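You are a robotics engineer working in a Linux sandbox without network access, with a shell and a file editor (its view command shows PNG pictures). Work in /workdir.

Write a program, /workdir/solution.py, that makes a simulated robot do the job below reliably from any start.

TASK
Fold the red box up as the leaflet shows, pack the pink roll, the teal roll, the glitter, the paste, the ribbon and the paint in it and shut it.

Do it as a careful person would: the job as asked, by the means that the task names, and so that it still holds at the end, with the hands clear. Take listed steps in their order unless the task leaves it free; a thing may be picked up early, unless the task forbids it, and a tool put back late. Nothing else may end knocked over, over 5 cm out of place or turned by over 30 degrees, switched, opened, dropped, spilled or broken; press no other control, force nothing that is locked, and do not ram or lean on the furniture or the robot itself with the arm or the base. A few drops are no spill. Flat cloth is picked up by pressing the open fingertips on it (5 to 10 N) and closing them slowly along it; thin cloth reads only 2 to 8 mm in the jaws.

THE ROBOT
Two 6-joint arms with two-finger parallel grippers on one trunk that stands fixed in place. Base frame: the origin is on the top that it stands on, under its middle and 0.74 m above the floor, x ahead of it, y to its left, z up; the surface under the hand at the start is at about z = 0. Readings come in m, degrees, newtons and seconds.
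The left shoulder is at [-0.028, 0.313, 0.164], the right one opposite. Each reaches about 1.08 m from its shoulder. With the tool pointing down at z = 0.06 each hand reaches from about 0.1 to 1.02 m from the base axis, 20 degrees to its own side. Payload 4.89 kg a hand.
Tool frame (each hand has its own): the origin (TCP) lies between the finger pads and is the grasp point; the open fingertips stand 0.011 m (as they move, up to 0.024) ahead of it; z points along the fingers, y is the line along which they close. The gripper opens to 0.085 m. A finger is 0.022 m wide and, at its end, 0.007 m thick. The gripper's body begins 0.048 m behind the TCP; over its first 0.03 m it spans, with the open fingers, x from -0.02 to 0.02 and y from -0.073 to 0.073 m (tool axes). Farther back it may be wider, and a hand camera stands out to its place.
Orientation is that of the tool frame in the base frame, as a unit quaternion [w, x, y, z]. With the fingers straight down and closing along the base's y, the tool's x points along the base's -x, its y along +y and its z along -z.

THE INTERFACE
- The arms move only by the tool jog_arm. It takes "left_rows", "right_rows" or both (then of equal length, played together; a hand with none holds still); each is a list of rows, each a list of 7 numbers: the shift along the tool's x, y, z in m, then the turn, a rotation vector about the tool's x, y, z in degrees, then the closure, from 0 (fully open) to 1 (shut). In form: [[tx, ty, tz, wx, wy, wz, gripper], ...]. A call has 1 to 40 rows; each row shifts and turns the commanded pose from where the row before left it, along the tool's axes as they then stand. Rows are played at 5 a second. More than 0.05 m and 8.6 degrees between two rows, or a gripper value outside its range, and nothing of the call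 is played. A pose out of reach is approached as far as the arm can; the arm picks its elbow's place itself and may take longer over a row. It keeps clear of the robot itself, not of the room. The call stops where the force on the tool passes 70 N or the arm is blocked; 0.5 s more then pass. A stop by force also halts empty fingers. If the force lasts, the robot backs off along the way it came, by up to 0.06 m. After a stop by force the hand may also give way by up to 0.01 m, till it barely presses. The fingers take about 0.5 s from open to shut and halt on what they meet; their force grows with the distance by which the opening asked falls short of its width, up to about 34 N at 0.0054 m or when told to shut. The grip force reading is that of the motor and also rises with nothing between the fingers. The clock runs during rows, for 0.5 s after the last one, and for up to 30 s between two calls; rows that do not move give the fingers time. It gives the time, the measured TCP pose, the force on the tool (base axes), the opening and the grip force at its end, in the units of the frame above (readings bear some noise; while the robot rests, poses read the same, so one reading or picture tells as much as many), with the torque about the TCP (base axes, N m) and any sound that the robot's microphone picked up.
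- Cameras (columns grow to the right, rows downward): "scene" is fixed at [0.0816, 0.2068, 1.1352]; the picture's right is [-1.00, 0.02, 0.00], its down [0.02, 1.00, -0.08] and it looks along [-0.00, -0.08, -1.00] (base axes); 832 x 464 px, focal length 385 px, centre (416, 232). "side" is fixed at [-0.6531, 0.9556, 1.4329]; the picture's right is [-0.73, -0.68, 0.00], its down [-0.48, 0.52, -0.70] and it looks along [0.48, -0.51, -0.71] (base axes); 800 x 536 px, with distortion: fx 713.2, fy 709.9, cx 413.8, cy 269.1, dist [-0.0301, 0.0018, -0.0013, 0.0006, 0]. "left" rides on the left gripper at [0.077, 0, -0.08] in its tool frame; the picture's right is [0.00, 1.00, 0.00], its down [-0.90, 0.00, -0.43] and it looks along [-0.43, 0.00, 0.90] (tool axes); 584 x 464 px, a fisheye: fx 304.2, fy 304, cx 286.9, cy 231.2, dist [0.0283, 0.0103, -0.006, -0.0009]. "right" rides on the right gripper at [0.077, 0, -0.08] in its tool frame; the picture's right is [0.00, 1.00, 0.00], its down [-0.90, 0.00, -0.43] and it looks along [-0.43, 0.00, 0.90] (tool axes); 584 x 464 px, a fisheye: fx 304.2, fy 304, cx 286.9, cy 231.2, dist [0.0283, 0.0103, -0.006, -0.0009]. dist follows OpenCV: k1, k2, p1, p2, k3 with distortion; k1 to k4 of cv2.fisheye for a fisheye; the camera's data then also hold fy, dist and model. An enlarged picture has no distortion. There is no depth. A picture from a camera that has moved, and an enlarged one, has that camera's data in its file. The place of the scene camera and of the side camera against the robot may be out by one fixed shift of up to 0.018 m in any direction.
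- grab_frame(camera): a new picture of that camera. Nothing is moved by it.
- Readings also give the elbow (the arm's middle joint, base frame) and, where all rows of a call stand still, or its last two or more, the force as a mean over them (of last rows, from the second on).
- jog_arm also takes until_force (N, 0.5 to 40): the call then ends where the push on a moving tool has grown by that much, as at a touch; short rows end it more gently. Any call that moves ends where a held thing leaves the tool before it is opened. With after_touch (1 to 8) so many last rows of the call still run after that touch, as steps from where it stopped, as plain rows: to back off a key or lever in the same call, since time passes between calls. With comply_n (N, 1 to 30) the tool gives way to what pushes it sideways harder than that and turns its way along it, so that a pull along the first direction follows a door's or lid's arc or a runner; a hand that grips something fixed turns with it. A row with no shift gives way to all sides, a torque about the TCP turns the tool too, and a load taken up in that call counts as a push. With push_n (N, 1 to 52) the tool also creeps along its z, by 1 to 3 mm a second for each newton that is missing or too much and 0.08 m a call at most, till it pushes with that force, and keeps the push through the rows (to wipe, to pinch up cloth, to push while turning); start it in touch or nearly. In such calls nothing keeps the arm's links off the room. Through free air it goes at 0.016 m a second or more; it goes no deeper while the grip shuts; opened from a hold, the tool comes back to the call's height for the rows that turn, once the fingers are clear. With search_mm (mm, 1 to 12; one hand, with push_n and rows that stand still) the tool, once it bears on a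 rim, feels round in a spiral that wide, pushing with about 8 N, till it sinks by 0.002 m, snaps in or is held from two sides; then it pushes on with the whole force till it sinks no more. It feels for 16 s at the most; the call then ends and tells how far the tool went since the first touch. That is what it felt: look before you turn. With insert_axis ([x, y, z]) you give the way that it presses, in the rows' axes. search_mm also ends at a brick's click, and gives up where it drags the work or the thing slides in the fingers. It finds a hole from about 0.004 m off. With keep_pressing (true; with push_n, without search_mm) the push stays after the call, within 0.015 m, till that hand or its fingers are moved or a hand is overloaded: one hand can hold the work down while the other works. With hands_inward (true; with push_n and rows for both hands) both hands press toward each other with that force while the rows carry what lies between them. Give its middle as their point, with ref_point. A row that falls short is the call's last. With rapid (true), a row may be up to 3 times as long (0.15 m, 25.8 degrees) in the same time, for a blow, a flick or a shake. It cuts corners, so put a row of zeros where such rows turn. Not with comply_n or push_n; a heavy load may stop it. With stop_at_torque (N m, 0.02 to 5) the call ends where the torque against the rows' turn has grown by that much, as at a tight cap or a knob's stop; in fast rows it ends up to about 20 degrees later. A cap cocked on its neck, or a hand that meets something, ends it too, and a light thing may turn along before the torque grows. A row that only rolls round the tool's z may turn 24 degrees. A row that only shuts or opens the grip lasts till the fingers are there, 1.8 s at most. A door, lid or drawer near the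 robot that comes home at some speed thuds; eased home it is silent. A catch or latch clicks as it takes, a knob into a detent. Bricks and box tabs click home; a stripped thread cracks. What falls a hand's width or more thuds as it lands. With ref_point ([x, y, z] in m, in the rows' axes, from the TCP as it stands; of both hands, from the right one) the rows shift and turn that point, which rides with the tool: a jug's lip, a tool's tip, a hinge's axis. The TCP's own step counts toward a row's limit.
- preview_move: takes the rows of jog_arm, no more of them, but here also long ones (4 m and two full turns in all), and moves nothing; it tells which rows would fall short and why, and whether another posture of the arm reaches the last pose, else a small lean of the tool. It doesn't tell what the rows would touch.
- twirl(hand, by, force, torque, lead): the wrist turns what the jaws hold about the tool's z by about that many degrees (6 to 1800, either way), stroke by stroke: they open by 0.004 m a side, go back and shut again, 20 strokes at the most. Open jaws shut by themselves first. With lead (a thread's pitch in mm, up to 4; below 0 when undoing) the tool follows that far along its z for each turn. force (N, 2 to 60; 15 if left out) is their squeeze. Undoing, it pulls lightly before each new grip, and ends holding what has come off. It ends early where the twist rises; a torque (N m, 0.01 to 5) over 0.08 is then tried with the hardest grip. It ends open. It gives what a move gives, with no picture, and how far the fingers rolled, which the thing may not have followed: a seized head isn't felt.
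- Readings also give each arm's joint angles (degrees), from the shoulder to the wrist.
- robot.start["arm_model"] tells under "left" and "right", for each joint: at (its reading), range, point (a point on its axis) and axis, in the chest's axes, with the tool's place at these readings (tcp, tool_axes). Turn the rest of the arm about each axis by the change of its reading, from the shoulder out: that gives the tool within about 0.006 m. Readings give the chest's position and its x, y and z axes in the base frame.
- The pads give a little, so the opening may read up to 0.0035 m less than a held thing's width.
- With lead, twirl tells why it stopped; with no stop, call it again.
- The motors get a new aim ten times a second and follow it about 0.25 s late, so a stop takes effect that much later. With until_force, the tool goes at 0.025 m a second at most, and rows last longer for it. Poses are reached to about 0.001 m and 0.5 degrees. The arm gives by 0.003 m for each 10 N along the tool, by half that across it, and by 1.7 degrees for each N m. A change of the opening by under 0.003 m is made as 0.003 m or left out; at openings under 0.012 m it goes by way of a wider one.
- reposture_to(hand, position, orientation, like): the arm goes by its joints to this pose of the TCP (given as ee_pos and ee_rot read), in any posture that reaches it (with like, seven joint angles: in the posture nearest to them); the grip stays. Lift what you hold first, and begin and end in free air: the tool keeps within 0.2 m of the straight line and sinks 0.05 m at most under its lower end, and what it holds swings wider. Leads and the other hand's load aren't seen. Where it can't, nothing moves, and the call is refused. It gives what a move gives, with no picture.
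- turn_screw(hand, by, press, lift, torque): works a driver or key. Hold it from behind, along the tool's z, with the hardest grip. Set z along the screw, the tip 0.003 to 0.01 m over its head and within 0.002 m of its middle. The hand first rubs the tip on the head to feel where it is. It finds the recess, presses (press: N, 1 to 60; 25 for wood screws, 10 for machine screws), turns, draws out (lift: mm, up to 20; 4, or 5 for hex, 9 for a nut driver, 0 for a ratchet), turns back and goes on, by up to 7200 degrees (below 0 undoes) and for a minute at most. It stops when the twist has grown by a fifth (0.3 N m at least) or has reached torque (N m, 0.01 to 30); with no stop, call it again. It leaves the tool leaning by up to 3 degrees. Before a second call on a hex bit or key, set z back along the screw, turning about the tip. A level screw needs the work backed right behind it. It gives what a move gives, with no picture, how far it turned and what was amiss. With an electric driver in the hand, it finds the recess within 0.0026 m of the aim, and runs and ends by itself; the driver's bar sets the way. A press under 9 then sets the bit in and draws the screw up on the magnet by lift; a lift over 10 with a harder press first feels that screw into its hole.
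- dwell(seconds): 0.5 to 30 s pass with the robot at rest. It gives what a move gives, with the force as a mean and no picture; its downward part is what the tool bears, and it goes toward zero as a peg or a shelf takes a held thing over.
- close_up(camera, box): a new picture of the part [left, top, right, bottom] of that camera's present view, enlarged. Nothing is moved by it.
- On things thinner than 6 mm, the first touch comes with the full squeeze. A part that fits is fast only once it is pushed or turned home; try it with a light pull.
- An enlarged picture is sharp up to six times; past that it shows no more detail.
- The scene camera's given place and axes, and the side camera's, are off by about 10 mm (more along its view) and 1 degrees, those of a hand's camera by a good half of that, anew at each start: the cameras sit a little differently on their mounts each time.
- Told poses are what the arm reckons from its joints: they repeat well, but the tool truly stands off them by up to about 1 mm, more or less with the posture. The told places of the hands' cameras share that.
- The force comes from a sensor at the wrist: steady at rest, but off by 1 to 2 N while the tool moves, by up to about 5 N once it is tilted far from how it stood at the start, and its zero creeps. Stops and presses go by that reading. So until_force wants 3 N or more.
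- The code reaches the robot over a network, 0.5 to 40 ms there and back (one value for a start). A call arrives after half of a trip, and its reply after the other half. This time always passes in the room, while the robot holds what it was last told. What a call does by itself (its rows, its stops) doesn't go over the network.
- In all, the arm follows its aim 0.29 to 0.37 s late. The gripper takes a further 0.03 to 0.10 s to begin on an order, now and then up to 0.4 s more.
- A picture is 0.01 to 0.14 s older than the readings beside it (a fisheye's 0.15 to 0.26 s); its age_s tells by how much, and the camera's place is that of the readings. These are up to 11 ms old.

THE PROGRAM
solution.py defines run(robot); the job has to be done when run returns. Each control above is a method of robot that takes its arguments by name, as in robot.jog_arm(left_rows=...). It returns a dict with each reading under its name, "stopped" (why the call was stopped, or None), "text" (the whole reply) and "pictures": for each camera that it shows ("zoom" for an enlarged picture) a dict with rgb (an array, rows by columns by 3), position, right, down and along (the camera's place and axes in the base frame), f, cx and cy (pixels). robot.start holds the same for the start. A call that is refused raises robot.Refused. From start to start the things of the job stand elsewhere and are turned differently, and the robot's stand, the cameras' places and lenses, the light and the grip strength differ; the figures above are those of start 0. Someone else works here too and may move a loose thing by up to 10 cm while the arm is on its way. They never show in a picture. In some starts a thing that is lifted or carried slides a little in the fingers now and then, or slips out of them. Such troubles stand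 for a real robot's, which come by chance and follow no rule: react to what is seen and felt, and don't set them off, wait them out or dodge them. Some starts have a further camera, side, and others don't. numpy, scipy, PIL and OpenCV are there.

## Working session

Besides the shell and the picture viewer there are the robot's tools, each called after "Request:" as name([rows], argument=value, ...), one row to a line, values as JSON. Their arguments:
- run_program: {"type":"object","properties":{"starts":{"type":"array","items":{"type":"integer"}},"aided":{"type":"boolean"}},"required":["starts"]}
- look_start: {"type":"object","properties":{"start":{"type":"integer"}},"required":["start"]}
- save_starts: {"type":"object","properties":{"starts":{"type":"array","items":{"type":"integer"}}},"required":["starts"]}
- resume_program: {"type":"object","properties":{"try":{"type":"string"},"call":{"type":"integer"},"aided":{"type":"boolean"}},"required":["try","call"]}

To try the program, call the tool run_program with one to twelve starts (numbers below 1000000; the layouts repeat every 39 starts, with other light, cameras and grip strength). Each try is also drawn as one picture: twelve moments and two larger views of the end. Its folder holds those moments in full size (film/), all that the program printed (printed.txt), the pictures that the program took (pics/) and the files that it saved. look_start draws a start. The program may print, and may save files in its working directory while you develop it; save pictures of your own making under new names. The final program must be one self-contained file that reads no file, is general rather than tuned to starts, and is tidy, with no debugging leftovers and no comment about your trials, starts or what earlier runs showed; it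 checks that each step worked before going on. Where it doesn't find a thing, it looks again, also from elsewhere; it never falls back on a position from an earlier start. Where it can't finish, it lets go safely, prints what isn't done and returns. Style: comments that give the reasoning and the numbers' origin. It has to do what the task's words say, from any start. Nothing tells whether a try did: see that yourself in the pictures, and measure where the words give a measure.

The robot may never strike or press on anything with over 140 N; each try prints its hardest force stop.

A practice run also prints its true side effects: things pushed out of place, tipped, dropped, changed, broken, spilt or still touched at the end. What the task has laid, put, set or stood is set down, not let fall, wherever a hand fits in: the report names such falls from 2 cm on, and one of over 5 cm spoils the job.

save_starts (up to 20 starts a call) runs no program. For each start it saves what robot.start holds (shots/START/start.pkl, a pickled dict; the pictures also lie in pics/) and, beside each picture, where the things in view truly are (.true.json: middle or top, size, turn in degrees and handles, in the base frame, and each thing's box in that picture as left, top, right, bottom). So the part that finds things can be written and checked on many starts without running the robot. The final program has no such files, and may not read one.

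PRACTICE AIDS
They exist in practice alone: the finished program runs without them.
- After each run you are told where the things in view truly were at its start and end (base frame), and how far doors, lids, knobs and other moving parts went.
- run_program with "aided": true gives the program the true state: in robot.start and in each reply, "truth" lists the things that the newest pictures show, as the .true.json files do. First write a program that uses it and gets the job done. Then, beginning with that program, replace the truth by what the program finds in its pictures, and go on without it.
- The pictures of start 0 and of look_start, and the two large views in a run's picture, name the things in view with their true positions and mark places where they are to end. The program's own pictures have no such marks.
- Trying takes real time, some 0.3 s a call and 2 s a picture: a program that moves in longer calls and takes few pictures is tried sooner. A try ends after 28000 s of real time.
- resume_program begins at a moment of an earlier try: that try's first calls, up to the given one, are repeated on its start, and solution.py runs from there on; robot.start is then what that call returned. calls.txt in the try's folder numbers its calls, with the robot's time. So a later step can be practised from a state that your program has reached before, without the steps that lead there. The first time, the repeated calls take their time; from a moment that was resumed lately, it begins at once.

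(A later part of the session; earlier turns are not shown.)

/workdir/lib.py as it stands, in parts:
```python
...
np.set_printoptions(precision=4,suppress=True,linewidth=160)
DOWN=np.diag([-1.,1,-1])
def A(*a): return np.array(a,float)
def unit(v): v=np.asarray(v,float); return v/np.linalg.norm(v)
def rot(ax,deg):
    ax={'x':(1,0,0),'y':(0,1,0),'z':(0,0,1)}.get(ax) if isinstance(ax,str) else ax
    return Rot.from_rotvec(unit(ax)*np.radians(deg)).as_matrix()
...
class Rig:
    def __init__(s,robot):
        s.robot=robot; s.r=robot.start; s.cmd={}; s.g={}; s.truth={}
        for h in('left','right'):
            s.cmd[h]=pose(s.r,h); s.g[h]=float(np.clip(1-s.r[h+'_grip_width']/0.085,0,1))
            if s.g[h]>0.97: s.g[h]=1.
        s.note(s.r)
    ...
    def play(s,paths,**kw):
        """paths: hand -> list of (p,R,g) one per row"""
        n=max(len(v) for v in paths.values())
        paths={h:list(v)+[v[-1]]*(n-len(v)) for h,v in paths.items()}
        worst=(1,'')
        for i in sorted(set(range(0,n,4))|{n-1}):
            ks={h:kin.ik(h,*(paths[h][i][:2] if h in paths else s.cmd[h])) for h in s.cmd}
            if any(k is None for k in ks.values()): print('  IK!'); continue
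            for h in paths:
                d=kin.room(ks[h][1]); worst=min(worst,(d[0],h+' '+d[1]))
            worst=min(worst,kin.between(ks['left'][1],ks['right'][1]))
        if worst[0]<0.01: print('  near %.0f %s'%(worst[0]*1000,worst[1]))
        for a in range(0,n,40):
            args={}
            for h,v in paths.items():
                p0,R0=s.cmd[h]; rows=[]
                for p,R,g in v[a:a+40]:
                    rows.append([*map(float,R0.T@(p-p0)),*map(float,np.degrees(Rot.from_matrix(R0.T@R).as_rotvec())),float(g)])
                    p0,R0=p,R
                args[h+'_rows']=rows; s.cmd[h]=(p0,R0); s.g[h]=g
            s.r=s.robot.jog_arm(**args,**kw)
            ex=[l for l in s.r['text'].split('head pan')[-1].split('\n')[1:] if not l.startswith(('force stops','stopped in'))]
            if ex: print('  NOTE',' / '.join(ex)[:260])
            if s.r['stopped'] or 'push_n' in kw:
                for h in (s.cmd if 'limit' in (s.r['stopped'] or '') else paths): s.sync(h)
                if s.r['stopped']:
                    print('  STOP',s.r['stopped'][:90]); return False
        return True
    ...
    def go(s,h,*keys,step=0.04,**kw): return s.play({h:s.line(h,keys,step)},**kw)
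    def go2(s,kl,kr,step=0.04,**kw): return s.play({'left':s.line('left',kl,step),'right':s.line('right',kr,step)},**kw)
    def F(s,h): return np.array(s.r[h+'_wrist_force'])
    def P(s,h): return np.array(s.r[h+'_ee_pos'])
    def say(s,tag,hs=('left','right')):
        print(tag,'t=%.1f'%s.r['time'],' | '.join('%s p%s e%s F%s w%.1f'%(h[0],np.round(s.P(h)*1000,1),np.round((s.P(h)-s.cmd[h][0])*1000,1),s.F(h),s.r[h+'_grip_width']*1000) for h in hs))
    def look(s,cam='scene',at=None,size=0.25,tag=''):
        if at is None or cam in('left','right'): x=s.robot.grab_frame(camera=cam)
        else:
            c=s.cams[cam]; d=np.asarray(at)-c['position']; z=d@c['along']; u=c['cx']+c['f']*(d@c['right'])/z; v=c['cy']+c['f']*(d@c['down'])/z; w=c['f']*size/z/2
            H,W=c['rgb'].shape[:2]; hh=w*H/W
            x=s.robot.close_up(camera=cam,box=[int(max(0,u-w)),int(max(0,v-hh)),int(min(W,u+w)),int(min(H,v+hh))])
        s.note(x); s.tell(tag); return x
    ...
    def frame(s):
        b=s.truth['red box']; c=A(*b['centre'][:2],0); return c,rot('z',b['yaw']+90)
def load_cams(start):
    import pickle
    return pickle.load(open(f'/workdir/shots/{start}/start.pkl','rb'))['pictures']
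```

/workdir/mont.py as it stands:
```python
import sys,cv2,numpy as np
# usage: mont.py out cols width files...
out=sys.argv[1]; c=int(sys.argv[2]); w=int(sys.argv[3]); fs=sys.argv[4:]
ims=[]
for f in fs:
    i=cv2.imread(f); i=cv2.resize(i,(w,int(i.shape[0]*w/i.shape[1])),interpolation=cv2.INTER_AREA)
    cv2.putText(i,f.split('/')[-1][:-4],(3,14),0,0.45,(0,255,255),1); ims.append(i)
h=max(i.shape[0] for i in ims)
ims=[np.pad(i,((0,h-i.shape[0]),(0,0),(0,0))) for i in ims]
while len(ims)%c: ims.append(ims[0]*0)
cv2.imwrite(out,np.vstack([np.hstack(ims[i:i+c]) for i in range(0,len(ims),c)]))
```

Request:
run_program(starts=[1], aided=true)

```text
start 1: the program ran to its end; ended at 38 s after 28 calls; force stops 0; side effects: kit box lid is still touched; picture: runs/008_start1/film.png
truly, at the start (base frame, m): red box middle [0.154, 0.068, 0.002], turned -105.0 degrees; roll middle [0.065, -0.15, 0.017], turned -89.0 degrees; red box inside top [0.156, 0.067, 0.003], turned -105.0 degrees; roll middle [0.066, -0.226, 0.017], turned -89.0 degrees; glitter middle [0.137, -0.149, 0.018], turned -89.0 degrees; paste middle [0.138, -0.225, 0.018], turned -89.0 degrees; ribbon middle [0.209, -0.148, 0.017], turned -89.0 degrees; paint middle [0.21, -0.224, 0.017], turned -89.0 degrees; red box lid flap middle [0.422, -0.003, 0.002], turned to 0.0 degrees (shut 90.0, open 0.0); red box lid middle [0.337, 0.019, 0.002], turned to 0.0 degrees (shut 90.0, open 0.0); red box right lid wing middle [0.314, -0.08, 0.002], turned to 0.0 degrees (shut 90.0, open 0.0); red box left lid wing middle [0.366, 0.116, 0.002], turned to 0.0 degrees (shut 90.0, open 0.0); red box back wall middle [0.248, 0.043, 0.002], turned to -0.0 degrees (shut 90.0, open 0.0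); red box right back ear middle [0.219, -0.065, 0.002], turned to 0.0 degrees (shut 90.0, open 0.0); red box left back ear middle [0.277, 0.151, 0.002], turned to 0.0 degrees (shut 90.0, open 0.0); board of kit goods middle [0.137, -0.187, 0.004], turned -89.0 degrees
truly, at the end (base frame, m): red box middle [0.186, 0.06, 0.002], turned -105.0 degrees; roll middle [0.065, -0.15, 0.017], turned -89.0 degrees; red box inside top [0.188, 0.06, 0.003], turned -105.0 degrees; roll middle [0.066, -0.226, 0.017], turned -89.0 degrees; glitter middle [0.137, -0.149, 0.018], turned -89.0 degrees; paste middle [0.138, -0.225, 0.018], turned -89.0 degrees; ribbon middle [0.209, -0.148, 0.017], turned -89.0 degrees; paint middle [0.21, -0.224, 0.017], turned -89.0 degrees; red box lid middle [0.369, 0.011, 0.002], turned to 0.1 degrees (shut 90.0, open 0.0); red box left side middle [0.215, 0.168, 0.002], turned to 0.6 degrees (shut 90.0, open 0.0); red box right lid wing middle [0.346, -0.087, 0.002], turned to 0.3 degrees (shut 90.0, open 0.0); red box back wall middle [0.28, 0.035, 0.002], turned to -0.1 degrees (shut 90.0, open 0.0); red box right back ear middle [0.251, -0.073, 0.002], turned to 0.1 degrees (shut 90.0, open 0.0); red box left back ear middle [0.309, 0.143, 0.002], turned to 0.1 degrees (shut 90.0, open 0.0); red box left front ear middle [0.121, 0.193, 0.002], turned to 0.0 degrees (shut 90.0, open 0.0); red box lid flap middle [0.454, -0.011, 0.002], turned to 0.1 degrees (shut 90.0, open 0.0)
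truly, parts that move: red box lid flap turns from 90 (shut) to 0 (open) degrees: 0 at the start, 0 to 0.1 on the way, 0.1 at the end; red box lid turns from 90 (shut) to 0 (open) degrees: 0 at the start, 0 to 0.1 on the way, 0.1 at the end; red box right lid wing turns from 90 (shut) to 0 (open) degrees: 0 at the start, 0 to 0.3 on the way, 0.3 at the end; red box left lid wing turns from 90 (shut) to 0 (open) degrees: 0 at the start, 0 to 0 on the way, 0 at the end; red box back wall turns from 90 (shut) to 0 (open) degrees: -0 at the start, -0.1 to -0 on the way, -0.1 at the end; red box right back ear turns from 90 (shut) to 0 (open) degrees: 0 at the start, 0 to 0.1 on the way, 0.1 at the end; red box left back ear turns from 90 (shut) to 0 (open) degrees: 0 at the start, 0 to 0.1 on the way, 0.1 at the end; red box right side turns from 90 (shut) to 0 (open) degrees: 0 at the start, 0 to 0.1 on the way, 0.1 at the end
  1.1  5.1] w0.0
  T  box [0.187, 0.061, 0.002] -15.0 tilt 0 Lid=-0 Rw=0 Lw=0 B=0 Rb=0 Lb=0 Ls=0 Rs=0
hold t=19.2 l p[229.  214.9  99.4] e[ 0.6 -0.6 -0.6] F[ 0.  -0.1  0.6] w0.0 | r p[331.1 -19.5  27. ] e[-0.1 -0.5 10.4] F[-5.8 -5.  27.8] w0.0
hover t=21.2 l p[228.  210.4  23.8] e[ 0.9 -0.3 -0.7] F[-0.4 -0.1  1. ] w0.0 | r p[331.1 -19.5  26.9] e[-0.1 -0.5 10.3] F[-5.8 -5.2 28.3] w0.0
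  STOP stopped in row 15 (left hand): the force on the tool changed by as much as was asked; the 
edge t=24.8 l p[225.2 198.6  24.3] e[0. 0. 0.] F[0.8 0.5 0.4] w0.0 | r p[331.1 -19.5  27.4] e[-0.1 -0.5 10.8] F[-0.4  0.2  3.3] w0.0
  T  box [0.186, 0.06, 0.002] -15.0 tilt 0 Fl=0 Lid=0 Rw=0 B=-0 Rb=0 Lb=0 Ls=0 Lf=0
[0.0013 0.1428 0.0243]
arc0 t=26.1 l p[224.9 198.1  24.2] e[ 0.   0.7 -0.1] F[0.1 2.4 0.7] w0.0 | r p[331.2 -19.6  27.4] e[ 0.  -0.6 10.8] F[-0.1 -0.5  3.6] w0.0
arc2 t=27.3 l p[224.8 198.   25. ] e[-0.1  0.6 -1. ] F[0.4 0.3 0.1] w0.0 | r p[331.2 -19.6  27.4] e[ 0.  -0.6 10.8] F[-0.2 -0.5  3.6] w0.0
arc4 t=28.6 l p[224.9 197.9  27.1] e[ 0.   0.6 -0.7] F[ 0.3 -0.1  0.1] w0.0 | r p[331.2 -19.6  27.4] e[ 0.  -0.6 10.8] F[-0.2 -0.4  3.6] w0.0
arc6 t=29.8 l p[225.  197.   29.2] e[ 0.2 -0.2 -0.3] F[0.2 0.3 0.1] w0.0 | r p[331.2 -19.6  27.4] e[ 0.  -0.6 10.8] F[-0.2 -0.2  3.4] w0.0
  T  box [0.186, 0.06, 0.002] -15.0 tilt 0 Fl=0 Lid=0 Rw=0 B=-0 Rb=0 Lb=0 Ls=1 Lf=0
  T  box [0.186, 0.06, 0.002] -15.0 tilt 0 Fl=0 Lid=0 Rw=0 B=-0 Rb=0 Lb=0 Ls=1 Lf=0
arc10 t=31.4 l p[224.7 197.   32.4] e[ 0.   0.3 -0.5] F[ 0.1  0.3 -0.3] w0.0 | r p[331.2 -19.6  27.4] e[ 0.  -0.6 10.8] F[-0.3 -0.3  3.4] w0.0
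arc15 t=32.8 l p[223.7 195.9  36.2] e[-0.8  0.1 -1. ] F[-0.1  0.4 -0.3] w0.0 | r p[331.2 -19.6  27.4] e[ 0.  -0.6 10.8] F[-0.1 -0.4  3.3] w0.0
  T  box [0.186, 0.06, 0.002] -15.0 tilt 0 Fl=0 Lid=0 Rw=0 B=-0 Rb=0 Lb=0 Ls=1 Lf=0
  T  box [0.186, 0.06, 0.002] -15.0 tilt 0 Fl=0 Lid=0 Rw=0 B=-0 Rb=0 Lb=0 Ls=1 Lf=0
arc20 t=34.3 l p[223.8 194.6  40.6] e[-0.3  0.1 -0.7] F[ 0.   0.2 -0.3] w0.0 | r p[331.2 -19.6  27.4] e[ 0.  -0.6 10.8] F[-0.2 -0.4  3.1] w0.0
arc30 t=36.0 l p[222.7 191.3  47.9] e[-0.5  0.3 -1.3] F[0.3 0.1 0.2] w0.0 | r p[331.2 -19.6  27.4] e[ 0.  -0.6 10.8] F[ 0.  -0.5  3.3] w0.0
arc40 t=37.6 l p[221.9 186.4  55.2] e[ 0.   0.2 -1.1] F[-0.1  0.3  0.3] w0.0 | r p[331.2 -19.6  27.4] e[ 0.  -0.6 10.8] F[-0.3 -0.3  3.3] w0.0
  T  box [0.186, 0.06, 0.002] -15.0 tilt 0 Fl=0 Lid=0 Rw=0 B=-0 Rb=0 Lb=0 Ls=1 Lf=0
  T  box [0.186, 0.06, 0.002] -15.0 tilt 0 Fl=0 Lid=0 Rw=0 B=-0 Rb=0 Lb=0 Ls=1 Lf=0
```

```bash
cd /workdir; d=$(ls -d runs/* | tail -1); head -12 $d/printed.txt | cut -c1-200; python3 mont.py /tmp/m.png 2 500 $(ls $d/pics/*zoom.png)
```

```text
press t=3.5 l p[173.6  62.4  26.8] e[ 0.3 -0.4  0.9] F[0.1 1.  4.1] w0.0
drag t=7.4 l p[233.7  52.1  26.4] e[ 0.4 -0.7  0.5] F[-2.  -1.   4.7] w0.0
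  T  box [0.174, 0.064, 0.002] -15.0 tilt 0 Lid=-0 Lw=0 B=0 Rb=0 Lb=0 Ls=0 Rs=0 F=0
press t=10.7 l p[193.8  58.8  26.7] e[ 0.5 -0.   0.8] F[-0.6  1.3  4. ] w0.0
drag t=12.4 l p[254.3  48.7  26.7] e[ 1.  -0.1  0.8] F[-1.6  1.1  5.1] w0.0
  T  box [0.187, 0.061, 0.002] -15.0 tilt 0 Lid=-0 Rw=0 Lw=0 B=0 Rb=0 Lb=0 Ls=0 Rs=0
hold t=19.2 l p[229.  214.9  99.4] e[ 0.6 -0.6 -0.6] F[ 0.  -0.1  0.6] w0.0 | r p[331.1 -19.5  27. ] e[-0.1 -0.5 10.4] F[-5.8 -5.  27.8] w0.0
hover t=21.2 l p[228.  210.4  23.8] e[ 0.9 -0.3 -0.7] F[-0.4 -0.1  1. ] w0.0 | r p[331.1 -19.5  26.9] e[-0.1 -0.5 10.3] F[-5.8 -5.2 28.3] w0.0
  STOP stopped in row 15 (left hand): the force on the tool changed by as much as was asked; the 
edge t=24.8 l p[225.2 198.6  24.3] e[0. 0. 0.] F[0.8 0.5 0.4] w0.0 | r p[331.1 -19.5  27.4] e[-0.1 -0.5 10.8] F[-0.4  0.2  3.3] w0.0
  T  box [0.186, 0.06, 0.002] -15.0 tilt 0 Fl=0 Lid=0 Rw=0 B=-0 Rb=0 Lb=0 Ls=0 Lf=0
[0.0013 0.1428 0.0243]
```

```bash
cd /workdir; cat > solution.py <<'E'
import sys; sys.path.insert(0,'/workdir')
from lib import *
TIP=0.0236
def run(robot):
    g=Rig(robot); g.cams=load_cams(1); c,B=g.frame()
    W=lambda u,v,z: c+B@A(u,v,z)
    for pen,st in((0.003,0.004),(0.003,0.004),(0.003,0.002)):
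        g.go('left',(W(0.02,0,0.1),DOWN,1),(W(0.02,0,0.035),),(W(0.02,0,0.003+TIP-pen),None,None,0.005),(None,)); g.say('press',['left'])
        g.go('left',(g.cmd['left'][0]+A(0.06,-0.01,0),),step=st); g.say('drag',['left']); g.go('left',(g.cmd['left'][0]+A(0.0,0,0.1),))
        g.look('left'); c,B=g.frame()
    RL=B@DOWN
    RR=B@rot('x',20)@rot('z',-90)@DOWN
    T=lambda R,p,tip=TIP: p-R[:,2]*tip
    g.go2([(W(0,0.16,0.10),RL,1)],[(A(0.42,-0.3,0.2),B@DOWN,0),(W(0.0,-0.05,0.1),RR),(T(RR,W(0.0,-0.03,0.02),0.011),)])
    g.go('right',(g.cmd['right'][0]-A(0,0,0.02),),step=0.003,until_force=3); g.say('touch')
    g.go('right',(g.cmd['right'][0]-A(0,0,0.007),),(None,),step=0.004); g.say('hold')
    g.go('left',(W(0.0,0.15,0.04),),(W(0.0,0.15,TIP+0.0009),None,None,0.005),(None,)); g.say('hover')
    for v in np.arange(0.146,0.13,-0.001):
        g.go('left',(W(0.0,v,TIP+0.0009),),(None,),(None,)); g.say('edge %.3f'%v)
        if g.F('left')@B[:,1]>7: break
    g.look('side',W(0,0.12,0.02),0.2)
    p=B.T@(g.cmd['left'][0]-c); print(p)
    L=0.051
    for a in [2,4,6,10,15,20,30,40]:
        r=L
        q=A(p[0],p[1]-L+r*np.cos(np.radians(a)),p[2]+r*np.sin(np.radians(a)))
        g.go('left',(c+B@q,),(None,),(None,),step=0.003); g.say('arc%d'%a)
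        if a in(6,15,40): g.look('side',W(0,0.12,0.02),0.2)
E
```

```text
(no output)
```

Request:
run_program(starts=[1], aided=true)

```text
start 1: the program ran to its end; ended at 67 s after 44 calls; force stops 1, the hardest at 70 N; side effects: kit box is still touched; picture: runs/009_start1/film.png
truly, at the start (base frame, m): red box middle [0.154, 0.068, 0.002], turned -105.0 degrees; roll middle [0.065, -0.15, 0.017], turned -89.0 degrees; red box inside top [0.156, 0.067, 0.003], turned -105.0 degrees; roll middle [0.066, -0.226, 0.017], turned -89.0 degrees; glitter middle [0.137, -0.149, 0.018], turned -89.0 degrees; paste middle [0.138, -0.225, 0.018], turned -89.0 degrees; ribbon middle [0.209, -0.148, 0.017], turned -89.0 degrees; paint middle [0.21, -0.224, 0.017], turned -89.0 degrees; red box lid flap middle [0.422, -0.003, 0.002], turned to 0.0 degrees (shut 90.0, open 0.0); red box lid middle [0.337, 0.019, 0.002], turned to 0.0 degrees (shut 90.0, open 0.0); red box right lid wing middle [0.314, -0.08, 0.002], turned to 0.0 degrees (shut 90.0, open 0.0); red box left lid wing middle [0.366, 0.116, 0.002], turned to 0.0 degrees (shut 90.0, open 0.0); red box back wall middle [0.248, 0.043, 0.002], turned to -0.0 degrees (shut 90.0, open 0.0); red box right back ear middle [0.219, -0.065, 0.002], turned to 0.0 degrees (shut 90.0, open 0.0); red box left back ear middle [0.277, 0.151, 0.002], turned to 0.0 degrees (shut 90.0, open 0.0); board of kit goods middle [0.137, -0.187, 0.004], turned -89.0 degrees
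truly, at the end (base frame, m): red box middle [0.296, 0.037, 0.002], turned -106.0 degrees; roll middle [0.065, -0.15, 0.017], turned -89.0 degrees; red box inside top [0.298, 0.036, 0.003], turned -106.0 degrees; roll middle [0.066, -0.226, 0.017], turned -89.0 degrees; glitter middle [0.137, -0.149, 0.018], turned -89.0 degrees; paste middle [0.138, -0.225, 0.018], turned -89.0 degrees; ribbon middle [0.209, -0.148, 0.017], turned -89.0 degrees; paint middle [0.21, -0.224, 0.017], turned -89.0 degrees; red box left side middle [0.327, 0.145, 0.002], turned to -0.0 degrees (shut 90.0, open 0.0); red box right side middle [0.265, -0.071, 0.002], turned to 0.2 degrees (shut 90.0, open 0.0); red box front wall middle [0.203, 0.064, 0.002], turned to -0.0 degrees (shut 90.0, open 0.0); red box back wall middle [0.39, 0.01, 0.002], turned to 0.0 degrees (shut 90.0, open 0.0); red box left front ear middle [0.233, 0.171, 0.002], turned to 0.1 degrees (shut 90.0, open 0.0); red box left back ear middle [0.42, 0.118, 0.002], turned to 0.2 degrees (shut 90.0, open 0.0); red box right back ear middle [0.358, -0.098, 0.002], turned to 0.2 degrees (shut 90.0, open 0.0); red box right front ear middle [0.171, -0.044, 0.002], turned to -0.0 degrees (shut 90.0, open 0.0)
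truly, parts that move: red box lid flap turns from 90 (shut) to 0 (open) degrees: 0 at the start, 0 to 0 on the way, 0 at the end; red box lid turns from 90 (shut) to 0 (open) degrees: 0 at the start, 0 to 0 on the way, -0 at the end; red box right lid wing turns from 90 (shut) to 0 (open) degrees: 0 at the start, 0 to 0 on the way, 0 at the end; red box left lid wing turns from 90 (shut) to 0 (open) degrees: 0 at the start, 0 to 0 on the way, 0 at the end; red box back wall turns from 90 (shut) to 0 (open) degrees: -0 at the start, -0 to -0 on the way, 0 at the end; red box right back ear turns from 90 (shut) to 0 (open) degrees: 0 at the start, 0 to 0.2 on the way, 0.2 at the end; red box left back ear turns from 90 (shut) to 0 (open) degrees: 0 at the start, 0 to 0.2 on the way, 0.2 at the end; red box right side turns from 90 (shut) to 0 (open) degrees: 0 at the start, 0 to 0.2 on the way, 0.2 at the end
. ] e[-0.1 -0.1  0. ] F[ 0.6 -1.3  2. ] w85.1
  near -12 left kn/leaf
  NOTE stops so far: 1, the hardest at 70 N
edge 0.132 t=54.0 l p[332.6 167.7  26.6] e[0.2 1.8 2.1] F[1.3 4.1 6.7] w0.0 | r p[287.1   7.3  18. ] e[-0.1 -0.1  0. ] F[ 0.5 -1.2  2. ] w85.1
  near -12 left kn/leaf
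  NOTE stops so far: 1, the hardest at 70 N
edge 0.131 t=55.2 l p[332.2 166.4  26.7] e[0.1 1.5 2.2] F[0.  4.1 7. ] w0.0 | r p[287.1   7.3  18. ] e[-0.1 -0.1  0. ] F[ 0.7 -1.   2. ] w85.1
  T  box [0.296, 0.037, 0.002] -16.0 tilt 0 B=0 Rb=0 Lb=0 Ls=-0 Rs=0 F=-0 Lf=0 Rf=-0
[0.     0.131  0.0245]
  near -11 left kn/leaf
  NOTE stops so far: 1, the hardest at 70 N
arc2 t=56.5 l p[332.  165.4  26.8] e[-0.1  0.5  0.5] F[-0.3  0.8  0.9] w0.0 | r p[287.1   7.3  18. ] e[-0.1 -0.1  0. ] F[ 0.5 -1.2  2. ] w85.1
  near -11 left kn/leaf
  NOTE stops so far: 1, the hardest at 70 N
arc4 t=57.8 l p[331.9 165.5  27.7] e[-0.2  0.7 -0.4] F[0.4 0.4 0. ] w0.0 | r p[287.1   7.3  18. ] e[-0.1 -0.1  0. ] F[ 0.7 -1.2  2. ] w85.1
  near -10 left kn/leaf
  NOTE stops so far: 1, the hardest at 70 N
arc6 t=59.0 l p[331.9 165.4  29.9] e[-0.1  0.7  0.1] F[-0.2  0.   0.1] w0.0 | r p[287.1   7.3  18. ] e[-0.1 -0.1  0. ] F[ 0.4 -1.   2.2] w85.1
  T  box [0.296, 0.037, 0.002] -16.0 tilt 0 B=0 Rb=0 Lb=0 Ls=-0 Rs=0 F=-0 Lf=0 Rf=-0
  near -9 left kn/leaf
  NOTE stops so far: 1, the hardest at 70 N
arc10 t=60.5 l p[331.9 164.2  32.8] e[ 0.   0.  -0.6] F[-0.1  0.4 -0.1] w0.0 | r p[287.1   7.4  18. ] e[-0.1  0.   0. ] F[ 0.5 -0.9  2.2] w85.1
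  near -8 left kn/leaf
  NOTE stops so far: 1, the hardest at 70 N
arc15 t=62.0 l p[331.9 163.4  37.8] e[0.3 0.1 0.1] F[-0.1  0.3 -0.1] w0.0 | r p[287.1   7.4  18. ] e[-0.1  0.   0. ] F[ 0.7 -0.8  2.3] w85.1
  T  box [0.296, 0.037, 0.002] -16.0 tilt 0 B=0 Rb=0 Lb=0 Ls=-0 Rs=0 F=-0 Lf=0 Rf=-0
  near -6 left kn/leaf
  NOTE stops so far: 1, the hardest at 70 N
arc20 t=63.5 l p[330.8 162.4  41.9] e[-0.5  0.4 -0. ] F[0.6 0.3 0. ] w0.0 | r p[287.1   7.4  18. ] e[-0.1  0.   0. ] F[ 0.3 -1.   1.9] w85.1
  near -4 left kn/leaf
  NOTE stops so far: 1, the hardest at 70 N
arc30 t=65.1 l p[329.9 159.3  49.8] e[-0.3  0.9 -0.2] F[0.2 0.  0.1] w0.0 | r p[287.1   7.4  18. ] e[-0.1  0.   0. ] F[ 0.9 -1.1  1.9] w85.1
  near 0 left kn/leaf
  NOTE stops so far: 1, the hardest at 70 N
arc40 t=66.8 l p[329.4 153.8  57.3] e[0.6 0.3 0. ] F[0.3 0.2 0. ] w0.0 | r p[287.1   7.4  18. ] e[-0.1  0.   0. ] F[ 0.7 -0.9  2.3] w85.1
  T  box [0.296, 0.037, 0.002] -16.0 tilt 0 B=0 Rb=0 Lb=0 Ls=-0 Rs=0 F=-0 Lf=0 Rf=-0
```

```bash
cd /workdir; d=$(ls -d runs/* | tail -1); head -20 $d/printed.txt | cut -c1-200; python3 mont.py /tmp/m.png 2 500 $(ls $d/pics/*zoom.png)
```

```text
press t=3.7 l p[173.6  62.4  26.6] e[ 0.3 -0.4  3. ] F[-1.2  1.5  9.7] w0.0
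drag t=7.6 l p[233.2  52.3  26.2] e[-0.1 -0.5  2.6] F[-5.3  0.8 12. ] w0.0
  T  box [0.2, 0.058, 0.002] -15.0 tilt 0 Lid=-0 B=0 Rb=0 Lb=0 Ls=0 Rs=0 F=0 T=0
press t=10.9 l p[219.9  52.5  26.3] e[ 0.6 -0.3  2.7] F[-1.3  2.2 10.9] w0.0
drag t=14.8 l p[279.7  43.3  26.8] e[0.4 0.5 3.2] F[-4.6  1.5 11. ] w0.0
  T  box [0.248, 0.048, 0.002] -16.0 tilt 0 Lid=-0 B=0 Rb=0 Lb=0 Ls=0 Rs=0 F=0 T=0
press t=18.1 l p[268.2  42.9  26.5] e[1.  0.4 2.9] F[-2.6  1.9 10.2] w0.0
drag t=25.0 l p[326.5  33.5  26.6] e[-0.7  1.   3. ] F[-4.8  0.7 11.5] w0.0
  T  box [0.296, 0.039, 0.002] -16.0 tilt 0 Lid=-0 B=0 Rb=0 Lb=0 Ls=0 Rs=0 F=0 T=0
  near 6 left body/leaf
  STOP stopped in row 7 (right hand): the force on the tool changed by as much as was asked; the 
touch t=32.7 l p[339.6 193.9  99.6] e[-0.5  1.1 -0.4] F[ 0.3 -0.4  0.5] w0.0 | r p[286.8   7.5  17.8] e[0. 0. 0.] F[ 0.6 -0.2  1.5] w85.1
hold t=34.0 l p[339.6 193.9  99.7] e[-0.5  1.1 -0.3] F[ 0.2 -0.6  0.3] w0.0 | r p[287.2   7.4  17.3] e[ 0.4 -0.1  6.5] F[-2.5 -2.1 16.6] w85.8
  near -17 left kn/leaf
  NOTE stops so far: 1, the hardest at 70 N
  STOP stopped in row 3 (left hand): the force on the tool passed its limit at 70 N (the readings
hover t=35.0 l p[338.4 187.9  64.8] e[0. 0. 0.] F[0.1 0.5 0.4] w0.0 | r p[287.2   7.4  18. ] e[0. 0. 0.] F[0.4 0.2 2.5] w85.1
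  near -16 left kn/leaf
  NOTE stops so far: 1, the hardest at 70 N
edge 0.146 t=36.5 l p[336.3 180.3  24.3] e[ 0.1  1.  -0.2] F[0.  0.1 0.1] w0.0 | r p[287.1   7.4  18. ] e[-0.1  0.   0. ] F[ 0.7 -0.3  2.3] w85.1
```

```bash
cd /workdir; d=$(ls -d runs/* | tail -1); grep edge $d/printed.txt | cut -c1-150;  python3 mont.py /tmp/m.png 2 600 $(ls $d/pics/*zoom.png | head -1) $d/film/07*
```

```text
edge 0.146 t=36.5 l p[336.3 180.3  24.3] e[ 0.1  1.  -0.2] F[0.  0.1 0.1] w0.0 | r p[287.1   7.4  18. ] e[-0.1  0.   0. ] F[ 0.7 -0.3  2.3] w85.1
edge 0.145 t=37.8 l p[336.1 179.1  24.2] e[ 0.1  0.7 -0.3] F[-0.3  0.   0.1] w0.0 | r p[287.1   7.4  18. ] e[-0.1  0.   0. ] F[ 0.8 -0.3  2.3] w85.1
edge 0.144 t=39.0 l p[335.4 178.1  24.3] e[-0.3  0.7 -0.2] F[-0.1  0.4  0.4] w0.0 | r p[287.1   7.4  18. ] e[-0.1  0.   0. ] F[ 0.7 -0.4  2.3] w85.1
edge 0.143 t=40.2 l p[335.3 177.   24.3] e[-0.1  0.5 -0.2] F[0.2 1.2 0.5] w0.0 | r p[287.1   7.4  18. ] e[-0.1  0.   0. ] F[ 0.7 -0.3  2.2] w85.1
edge 0.142 t=41.5 l p[335.3 176.3  24.2] e[ 0.2  0.8 -0.3] F[0.2 2.6 0.7] w0.0 | r p[287.1   7.2  18. ] e[-0.1 -0.2  0. ] F[ 0.7 -1.3  2.1] w85.1
edge 0.141 t=42.8 l p[334.4 175.   24.3] e[-0.5  0.5 -0.2] F[0.5 2.  0.3] w0.0 | r p[287.    7.3  18. ] e[-0.2 -0.1  0. ] F[ 0.5 -1.5  2.2] w85.1
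edge 0.140 t=44.0 l p[334.5 174.1  25.1] e[-0.1  0.5  0.6] F[0.1 1.  2.4] w0.0 | r p[287.1   7.3  18. ] e[-0.1 -0.1  0. ] F[ 0.6 -1.2  2. ] w85.1
edge 0.139 t=45.2 l p[334.6 173.6  25.3] e[0.3 1.  0.8] F[-0.1  2.6  4.5] w0.0 | r p[287.1   7.3  18. ] e[-0.1 -0.1  0. ] F[ 0.5 -1.3  2. ] w85.1
edge 0.138 t=46.5 l p[334.4 173.4  25.7] e[0.4 1.7 1.2] F[1.9 2.9 4.9] w0.0 | r p[287.1   7.3  18. ] e[-0.1 -0.1  0. ] F[ 0.4 -1.3  2.1] w85.1
edge 0.137 t=47.7 l p[334.  171.9  26.3] e[0.2 1.2 1.8] F[1.3 2.7 4.3] w0.0 | r p[287.1   7.3  18. ] e[-0.1 -0.1  0. ] F[ 0.5 -1.3  2.2] w85.1
edge 0.136 t=49.0 l p[333.5 170.9  26.3] e[0.  1.2 1.8] F[1.7 3.7 6.5] w0.0 | r p[287.1   7.3  18. ] e[-0.1 -0.1  0. ] F[ 0.6 -1.3  1.9] w85.1
edge 0.135 t=50.2 l p[333.3 169.9  26.2] e[0.1 1.1 1.7] F[1.6 3.8 7.1] w0.0 | r p[287.1   7.3  18. ] e[-0.1 -0.1  0. ] F[ 0.6 -1.1  2. ] w85.1
edge 0.134 t=51.5 l p[333.3 169.9  26.2] e[0.4 2.1 1.7] F[1.4 3.5 6.9] w0.0 | r p[287.1   7.3  18. ] e[-0.1 -0.1  0. ] F[ 0.5 -1.2  2.1] w85.1
edge 0.133 t=52.7 l p[332.8 168.8  26.5] e[0.1 2.  2. ] F[1.5 3.5 6.7] w0.0 | r p[287.1   7.3  18. ] e[-0.1 -0.1  0. ] F[ 0.6 -1.3  2. ] w85.1
edge 0.132 t=54.0 l p[332.6 167.7  26.6] e[0.2 1.8 2.1] F[1.3 4.1 6.7] w0.0 | r p[287.1   7.3  18. ] e[-0.1 -0.1  0. ] F[ 0.5 -1.2  2. ] w85.1
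edge 0.131 t=55.2 l p[332.2 166.4  26.7] e[0.1 1.5 2.2] F[0.  4.1 7. ] w0.0 | r p[287.1   7.3  18. ] e[-0.1 -0.1  0. ] F[ 0.7 -1.   2. ] w85.1
```

View /tmp/m.png

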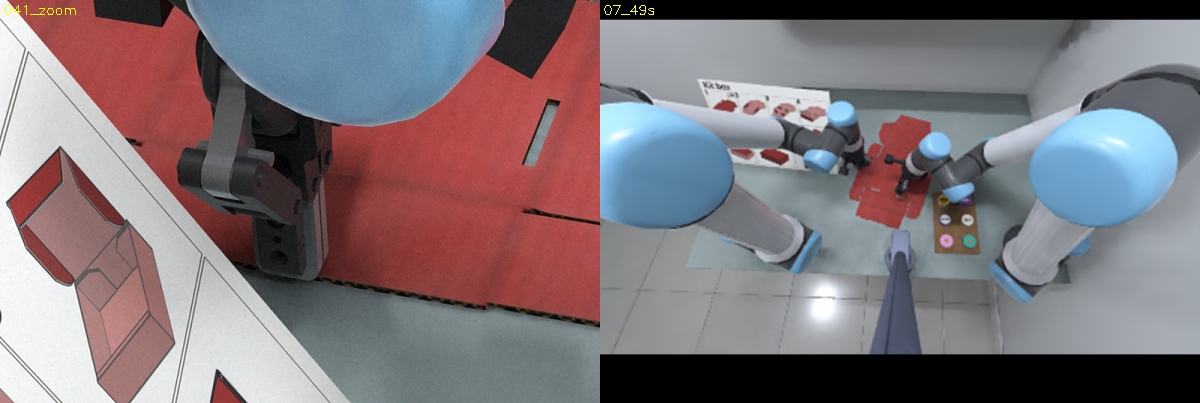

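```bash
cd /workdir
python3 - <<'E'
s=open('/workdir/lib.py').read()
s=s.replace("DOWN=np.diag","""import builtins
_log=[None]
def print(*a,**k):
    if _log[0] is None: _log[0]=open('/workdir/log.txt','w')
    builtins.print(*a,**k,file=_log[0],flush=True)
DOWN=np.diag""",1)
s=s.replace("if not l.startswith(('force stops','stopped in'))","if 'stops so far' not in l and not l.startswith('stopped in')")
s=s.replace("""' | '.join('%s p%s e%s F%s w%.1f'%(h[0],np.round(s.P(h)*1000,1),np.round((s.P(h)-s.cmd[h][0])*1000,1),s.F(h),s.r[h+'_grip_width']*1000) for h in hs))""",
"""' | '.join('%s p%s F%s w%.0f'%(h[0],fm(s.B.T@(s.P(h)-s.c)*1000),fm(s.B.T@s.F(h)),s.r[h+'_grip_width']*1000) for h in hs))""")
s=s.replace("s.truth={}\n","s.truth={}; s.c=np.zeros(3); s.B=np.eye(3)\n")
s=s.replace("return c,rot('z',b['yaw']+90)","s.c,s.B=c,rot('z',b['yaw']+90); return s.c,s.B")
s=s.replace("def A(*a)","def fm(v): return '('+' '.join('%.1f'%x for x in v)+')'\ndef A(*a)")
open('/workdir/lib.py','w').write(s)
E
cat > solution.py <<'E'
import sys; sys.path.insert(0,'/workdir')
from lib import *
TIP=0.0236
def run(robot):
    g=Rig(robot); g.cams=load_cams(1); c,B=g.frame()
    W=lambda u,v,z: c+B@A(u,v,z)
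    cam=g.cams['scene']; p=A(0.25,0.0,0.3); a=unit(p-cam['position'])
    z=unit(np.cross(a,np.cross(A(0,-1,0),a)))
    for R in(np.column_stack([-a,np.cross(z,-a),z]),):
        g.go('left',(A(0.3,0.05,0.3),),(p,R,0)); g.say('show')
        for gr in(0,0.5,1):
            g.go('left',(None,None,gr),(None,),(None,)); g.say('show'); g.look('scene',p-z*0.04,0.3); g.look('scene',p,0.15)
        g.go('left',(None,R@rot('z',90),0)); g.look('scene',p-z*0.04,0.3); g.look('scene',p,0.15)
    g.go('left',(A(0.3,0.05,0.3),DOWN))
    for pen,st in((0.003,0.004),(0.003,0.004)):
        g.go('left',(W(0.02,0,0.1),DOWN,1),(W(0.02,0,0.035),),(W(0.02,0,0.003+TIP-pen),None,None,0.005),(None,))
        g.go('left',(g.cmd['left'][0]+A(0.06,-0.01,0),),step=st); g.go('left',(g.cmd['left'][0]+A(0.0,0,0.1),))
        g.look('left'); c,B=g.frame()
    g.go('left',(A(0.25,0.15,0.2),DOWN,0)); g.look('left')
E
```

```text
(no output)
```

Request:
run_program(starts=[1], aided=true)

```text
start 1: the program ran to its end; ended at 32 s after 24 calls; force stops 0; side effects: none; picture: runs/010_start1/film.png
truly, at the start (base frame, m): red box middle [0.154, 0.068, 0.002], turned -105.0 degrees; roll middle [0.065, -0.15, 0.017], turned -89.0 degrees; red box inside top [0.156, 0.067, 0.003], turned -105.0 degrees; roll middle [0.066, -0.226, 0.017], turned -89.0 degrees; glitter middle [0.137, -0.149, 0.018], turned -89.0 degrees; paste middle [0.138, -0.225, 0.018], turned -89.0 degrees; ribbon middle [0.209, -0.148, 0.017], turned -89.0 degrees; paint middle [0.21, -0.224, 0.017], turned -89.0 degrees; red box lid flap middle [0.422, -0.003, 0.002], turned to 0.0 degrees (shut 90.0, open 0.0); red box lid middle [0.337, 0.019, 0.002], turned to 0.0 degrees (shut 90.0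, open 0.0); red box right lid wing middle [0.314, -0.08, 0.002], turned to 0.0 degrees (shut 90.0, open 0.0); red box left lid wing middle [0.366, 0.116, 0.002], turned to 0.0 degrees (shut 90.0, open 0.0); red box back wall middle [0.248, 0.043, 0.002], turned to -0.0 degrees (shut 90.0, open 0.0); red box right back ear middle [0.219, -0.065, 0.002], turned to 0.0 degrees (shut 90.0, open 0.0); red box left back ear middle [0.277, 0.151, 0.002], turned to 0.0 degrees (shut 90.0, open 0.0); board of kit goods middle [0.137, -0.187, 0.004], turned -89.0 degrees
truly, at the end (base frame, m): red box middle [0.245, 0.049, 0.002], turned -106.0 degrees; roll middle [0.065, -0.15, 0.017], turned -89.0 degrees; red box inside top [0.247, 0.048, 0.003], turned -106.0 degrees; roll middle [0.066, -0.226, 0.017], turned -89.0 degrees; glitter middle [0.137, -0.149, 0.018], turned -89.0 degrees; paste middle [0.138, -0.225, 0.018], turned -89.0 degrees; ribbon middle [0.209, -0.148, 0.017], turned -89.0 degrees; paint middle [0.21, -0.224, 0.017], turned -89.0 degrees; red box left side middle [0.276, 0.157, 0.002], turned to 0.2 degrees (shut 90.0, open 0.0); red box left front ear middle [0.182, 0.183, 0.002], turned to -0.0 degrees (shut 90.0, open 0.0); red box left back ear middle [0.369, 0.13, 0.002], turned to 0.1 degrees (shut 90.0, open 0.0); red box front wall middle [0.152, 0.075, 0.002], turned to 0.0 degrees (shut 90.0, open 0.0); red box wall top middle [0.124, 0.083, 0.002], turned to 0.0 degrees (shut 90.0, open 0.0); red box back wall middle [0.339, 0.023, 0.002], turned to 0.0 degrees (shut 90.0, open 0.0); red box inner wall middle [0.096, 0.091, 0.002], turned to 0.0 degrees (shut 90.0, open 0.0); red box right side middle [0.215, -0.059, 0.002], turned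 to 0.2 degrees (shut 90.0, open 0.0)
truly, parts that move: red box lid flap turns from 90 (shut) to 0 (open) degrees: 0 at the start, 0 to 0 on the way, 0 at the end; red box lid turns from 90 (shut) to 0 (open) degrees: 0 at the start, 0 to 0 on the way, -0 at the end; red box right lid wing turns from 90 (shut) to 0 (open) degrees: 0 at the start, 0 to 0 on the way, 0 at the end; red box left lid wing turns from 90 (shut) to 0 (open) degrees: 0 at the start, 0 to 0 on the way, 0 at the end; red box back wall turns from 90 (shut) to 0 (open) degrees: -0 at the start, -0 to -0 on the way, 0 at the end; red box right back ear turns from 90 (shut) to 0 (open) degrees: 0 at the start, 0 to 0.3 on the way, 0.3 at the end; red box left back ear turns from 90 (shut) to 0 (open) degrees: 0 at the start, 0 to 0.1 on the way, 0.1 at the end; red box right side turns from 90 (shut) to 0 (open) degrees: -0 at the start, -0 to 0.2 on the way, 0.2 at the end
```

```bash
cd /workdir; d=$(ls -d runs/* | tail -1); cat log.txt | cut -c1-200; tail -2 $d/calls.txt; python3 mont.py /tmp/m.png 2 700 $(ls $d/pics/*zoom.png)
```

```text
show t=4.6 l p(109.9 -40.5 300.3) F(2.2 0.9 0.3) w85 | r p(259.7 -376.2 330.1) F(-0.3 0.3 -0.1) w85
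show t=5.9 l p(110.3 -41.2 299.9) F(1.8 0.9 0.2) w85 | r p(259.8 -376.2 330.1) F(-0.1 0.1 0.0) w85
  T  box [0.154, 0.068, 0.002] -15.0 tilt 0 Fl=0 Lid=0 Rw=0 Lw=0 B=-0 Rb=0 Lb=0 Rs=-0
  T  box [0.154, 0.068, 0.002] -15.0 tilt 0 Fl=0 Lid=0 Rw=0 Lw=0 B=-0 Rb=0 Lb=0 Rs=-0
show t=7.4 l p(110.3 -41.1 299.9) F(2.0 1.1 0.6) w42 | r p(259.7 -376.1 330.1) F(0.1 0.0 0.0) w85
  T  box [0.154, 0.068, 0.002] -15.0 tilt 0 Fl=0 Lid=0 Rw=0 Lw=0 B=-0 Rb=0 Lb=0 Rs=-0
  T  box [0.154, 0.068, 0.002] -15.0 tilt 0 Fl=0 Lid=0 Rw=0 Lw=0 B=-0 Rb=0 Lb=0 Rs=-0
show t=9.1 l p(110.4 -41.0 299.9) F(2.0 1.1 0.5) w0 | r p(259.7 -376.1 330.1) F(-0.1 -0.2 -0.1) w85
  T  box [0.154, 0.068, 0.002] -15.0 tilt 0 Fl=0 Lid=0 Rw=0 Lw=0 B=-0 Rb=0 Lb=0 Rs=-0
  T  box [0.154, 0.068, 0.002] -15.0 tilt 0 Fl=0 Lid=0 Rw=0 Lw=0 B=-0 Rb=0 Lb=0 Rs=-0
  T  box [0.154, 0.068, 0.002] -15.0 tilt 0 Fl=0 Lid=0 Rw=0 Lw=0 B=-0 Rb=0 Lb=0 Rs=-0
  T  box [0.154, 0.068, 0.002] -15.0 tilt 0 Fl=0 Lid=0 Rw=0 Lw=0 B=-0 Rb=0 Lb=0 Rs=-0
  T  box [0.198, 0.058, 0.002] -15.0 tilt 0 Lid=-0 B=0 Rb=0 Lb=0 Rs=0 Ls=0 F=-0 T=0
  T  box [0.245, 0.049, 0.002] -16.0 tilt 0 Lid=-0 B=0 Rb=0 Lb=0 Rs=0 Ls=0 F=0 T=0
  T  box [0.245, 0.049, 0.002] -16.0 tilt 0 B=0 Lb=0 Rs=0 Ls=0 F=0 T=0 Lf=-0 I=0
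23 32.4 s jog_arm
24 32.5 s grab_frame
```

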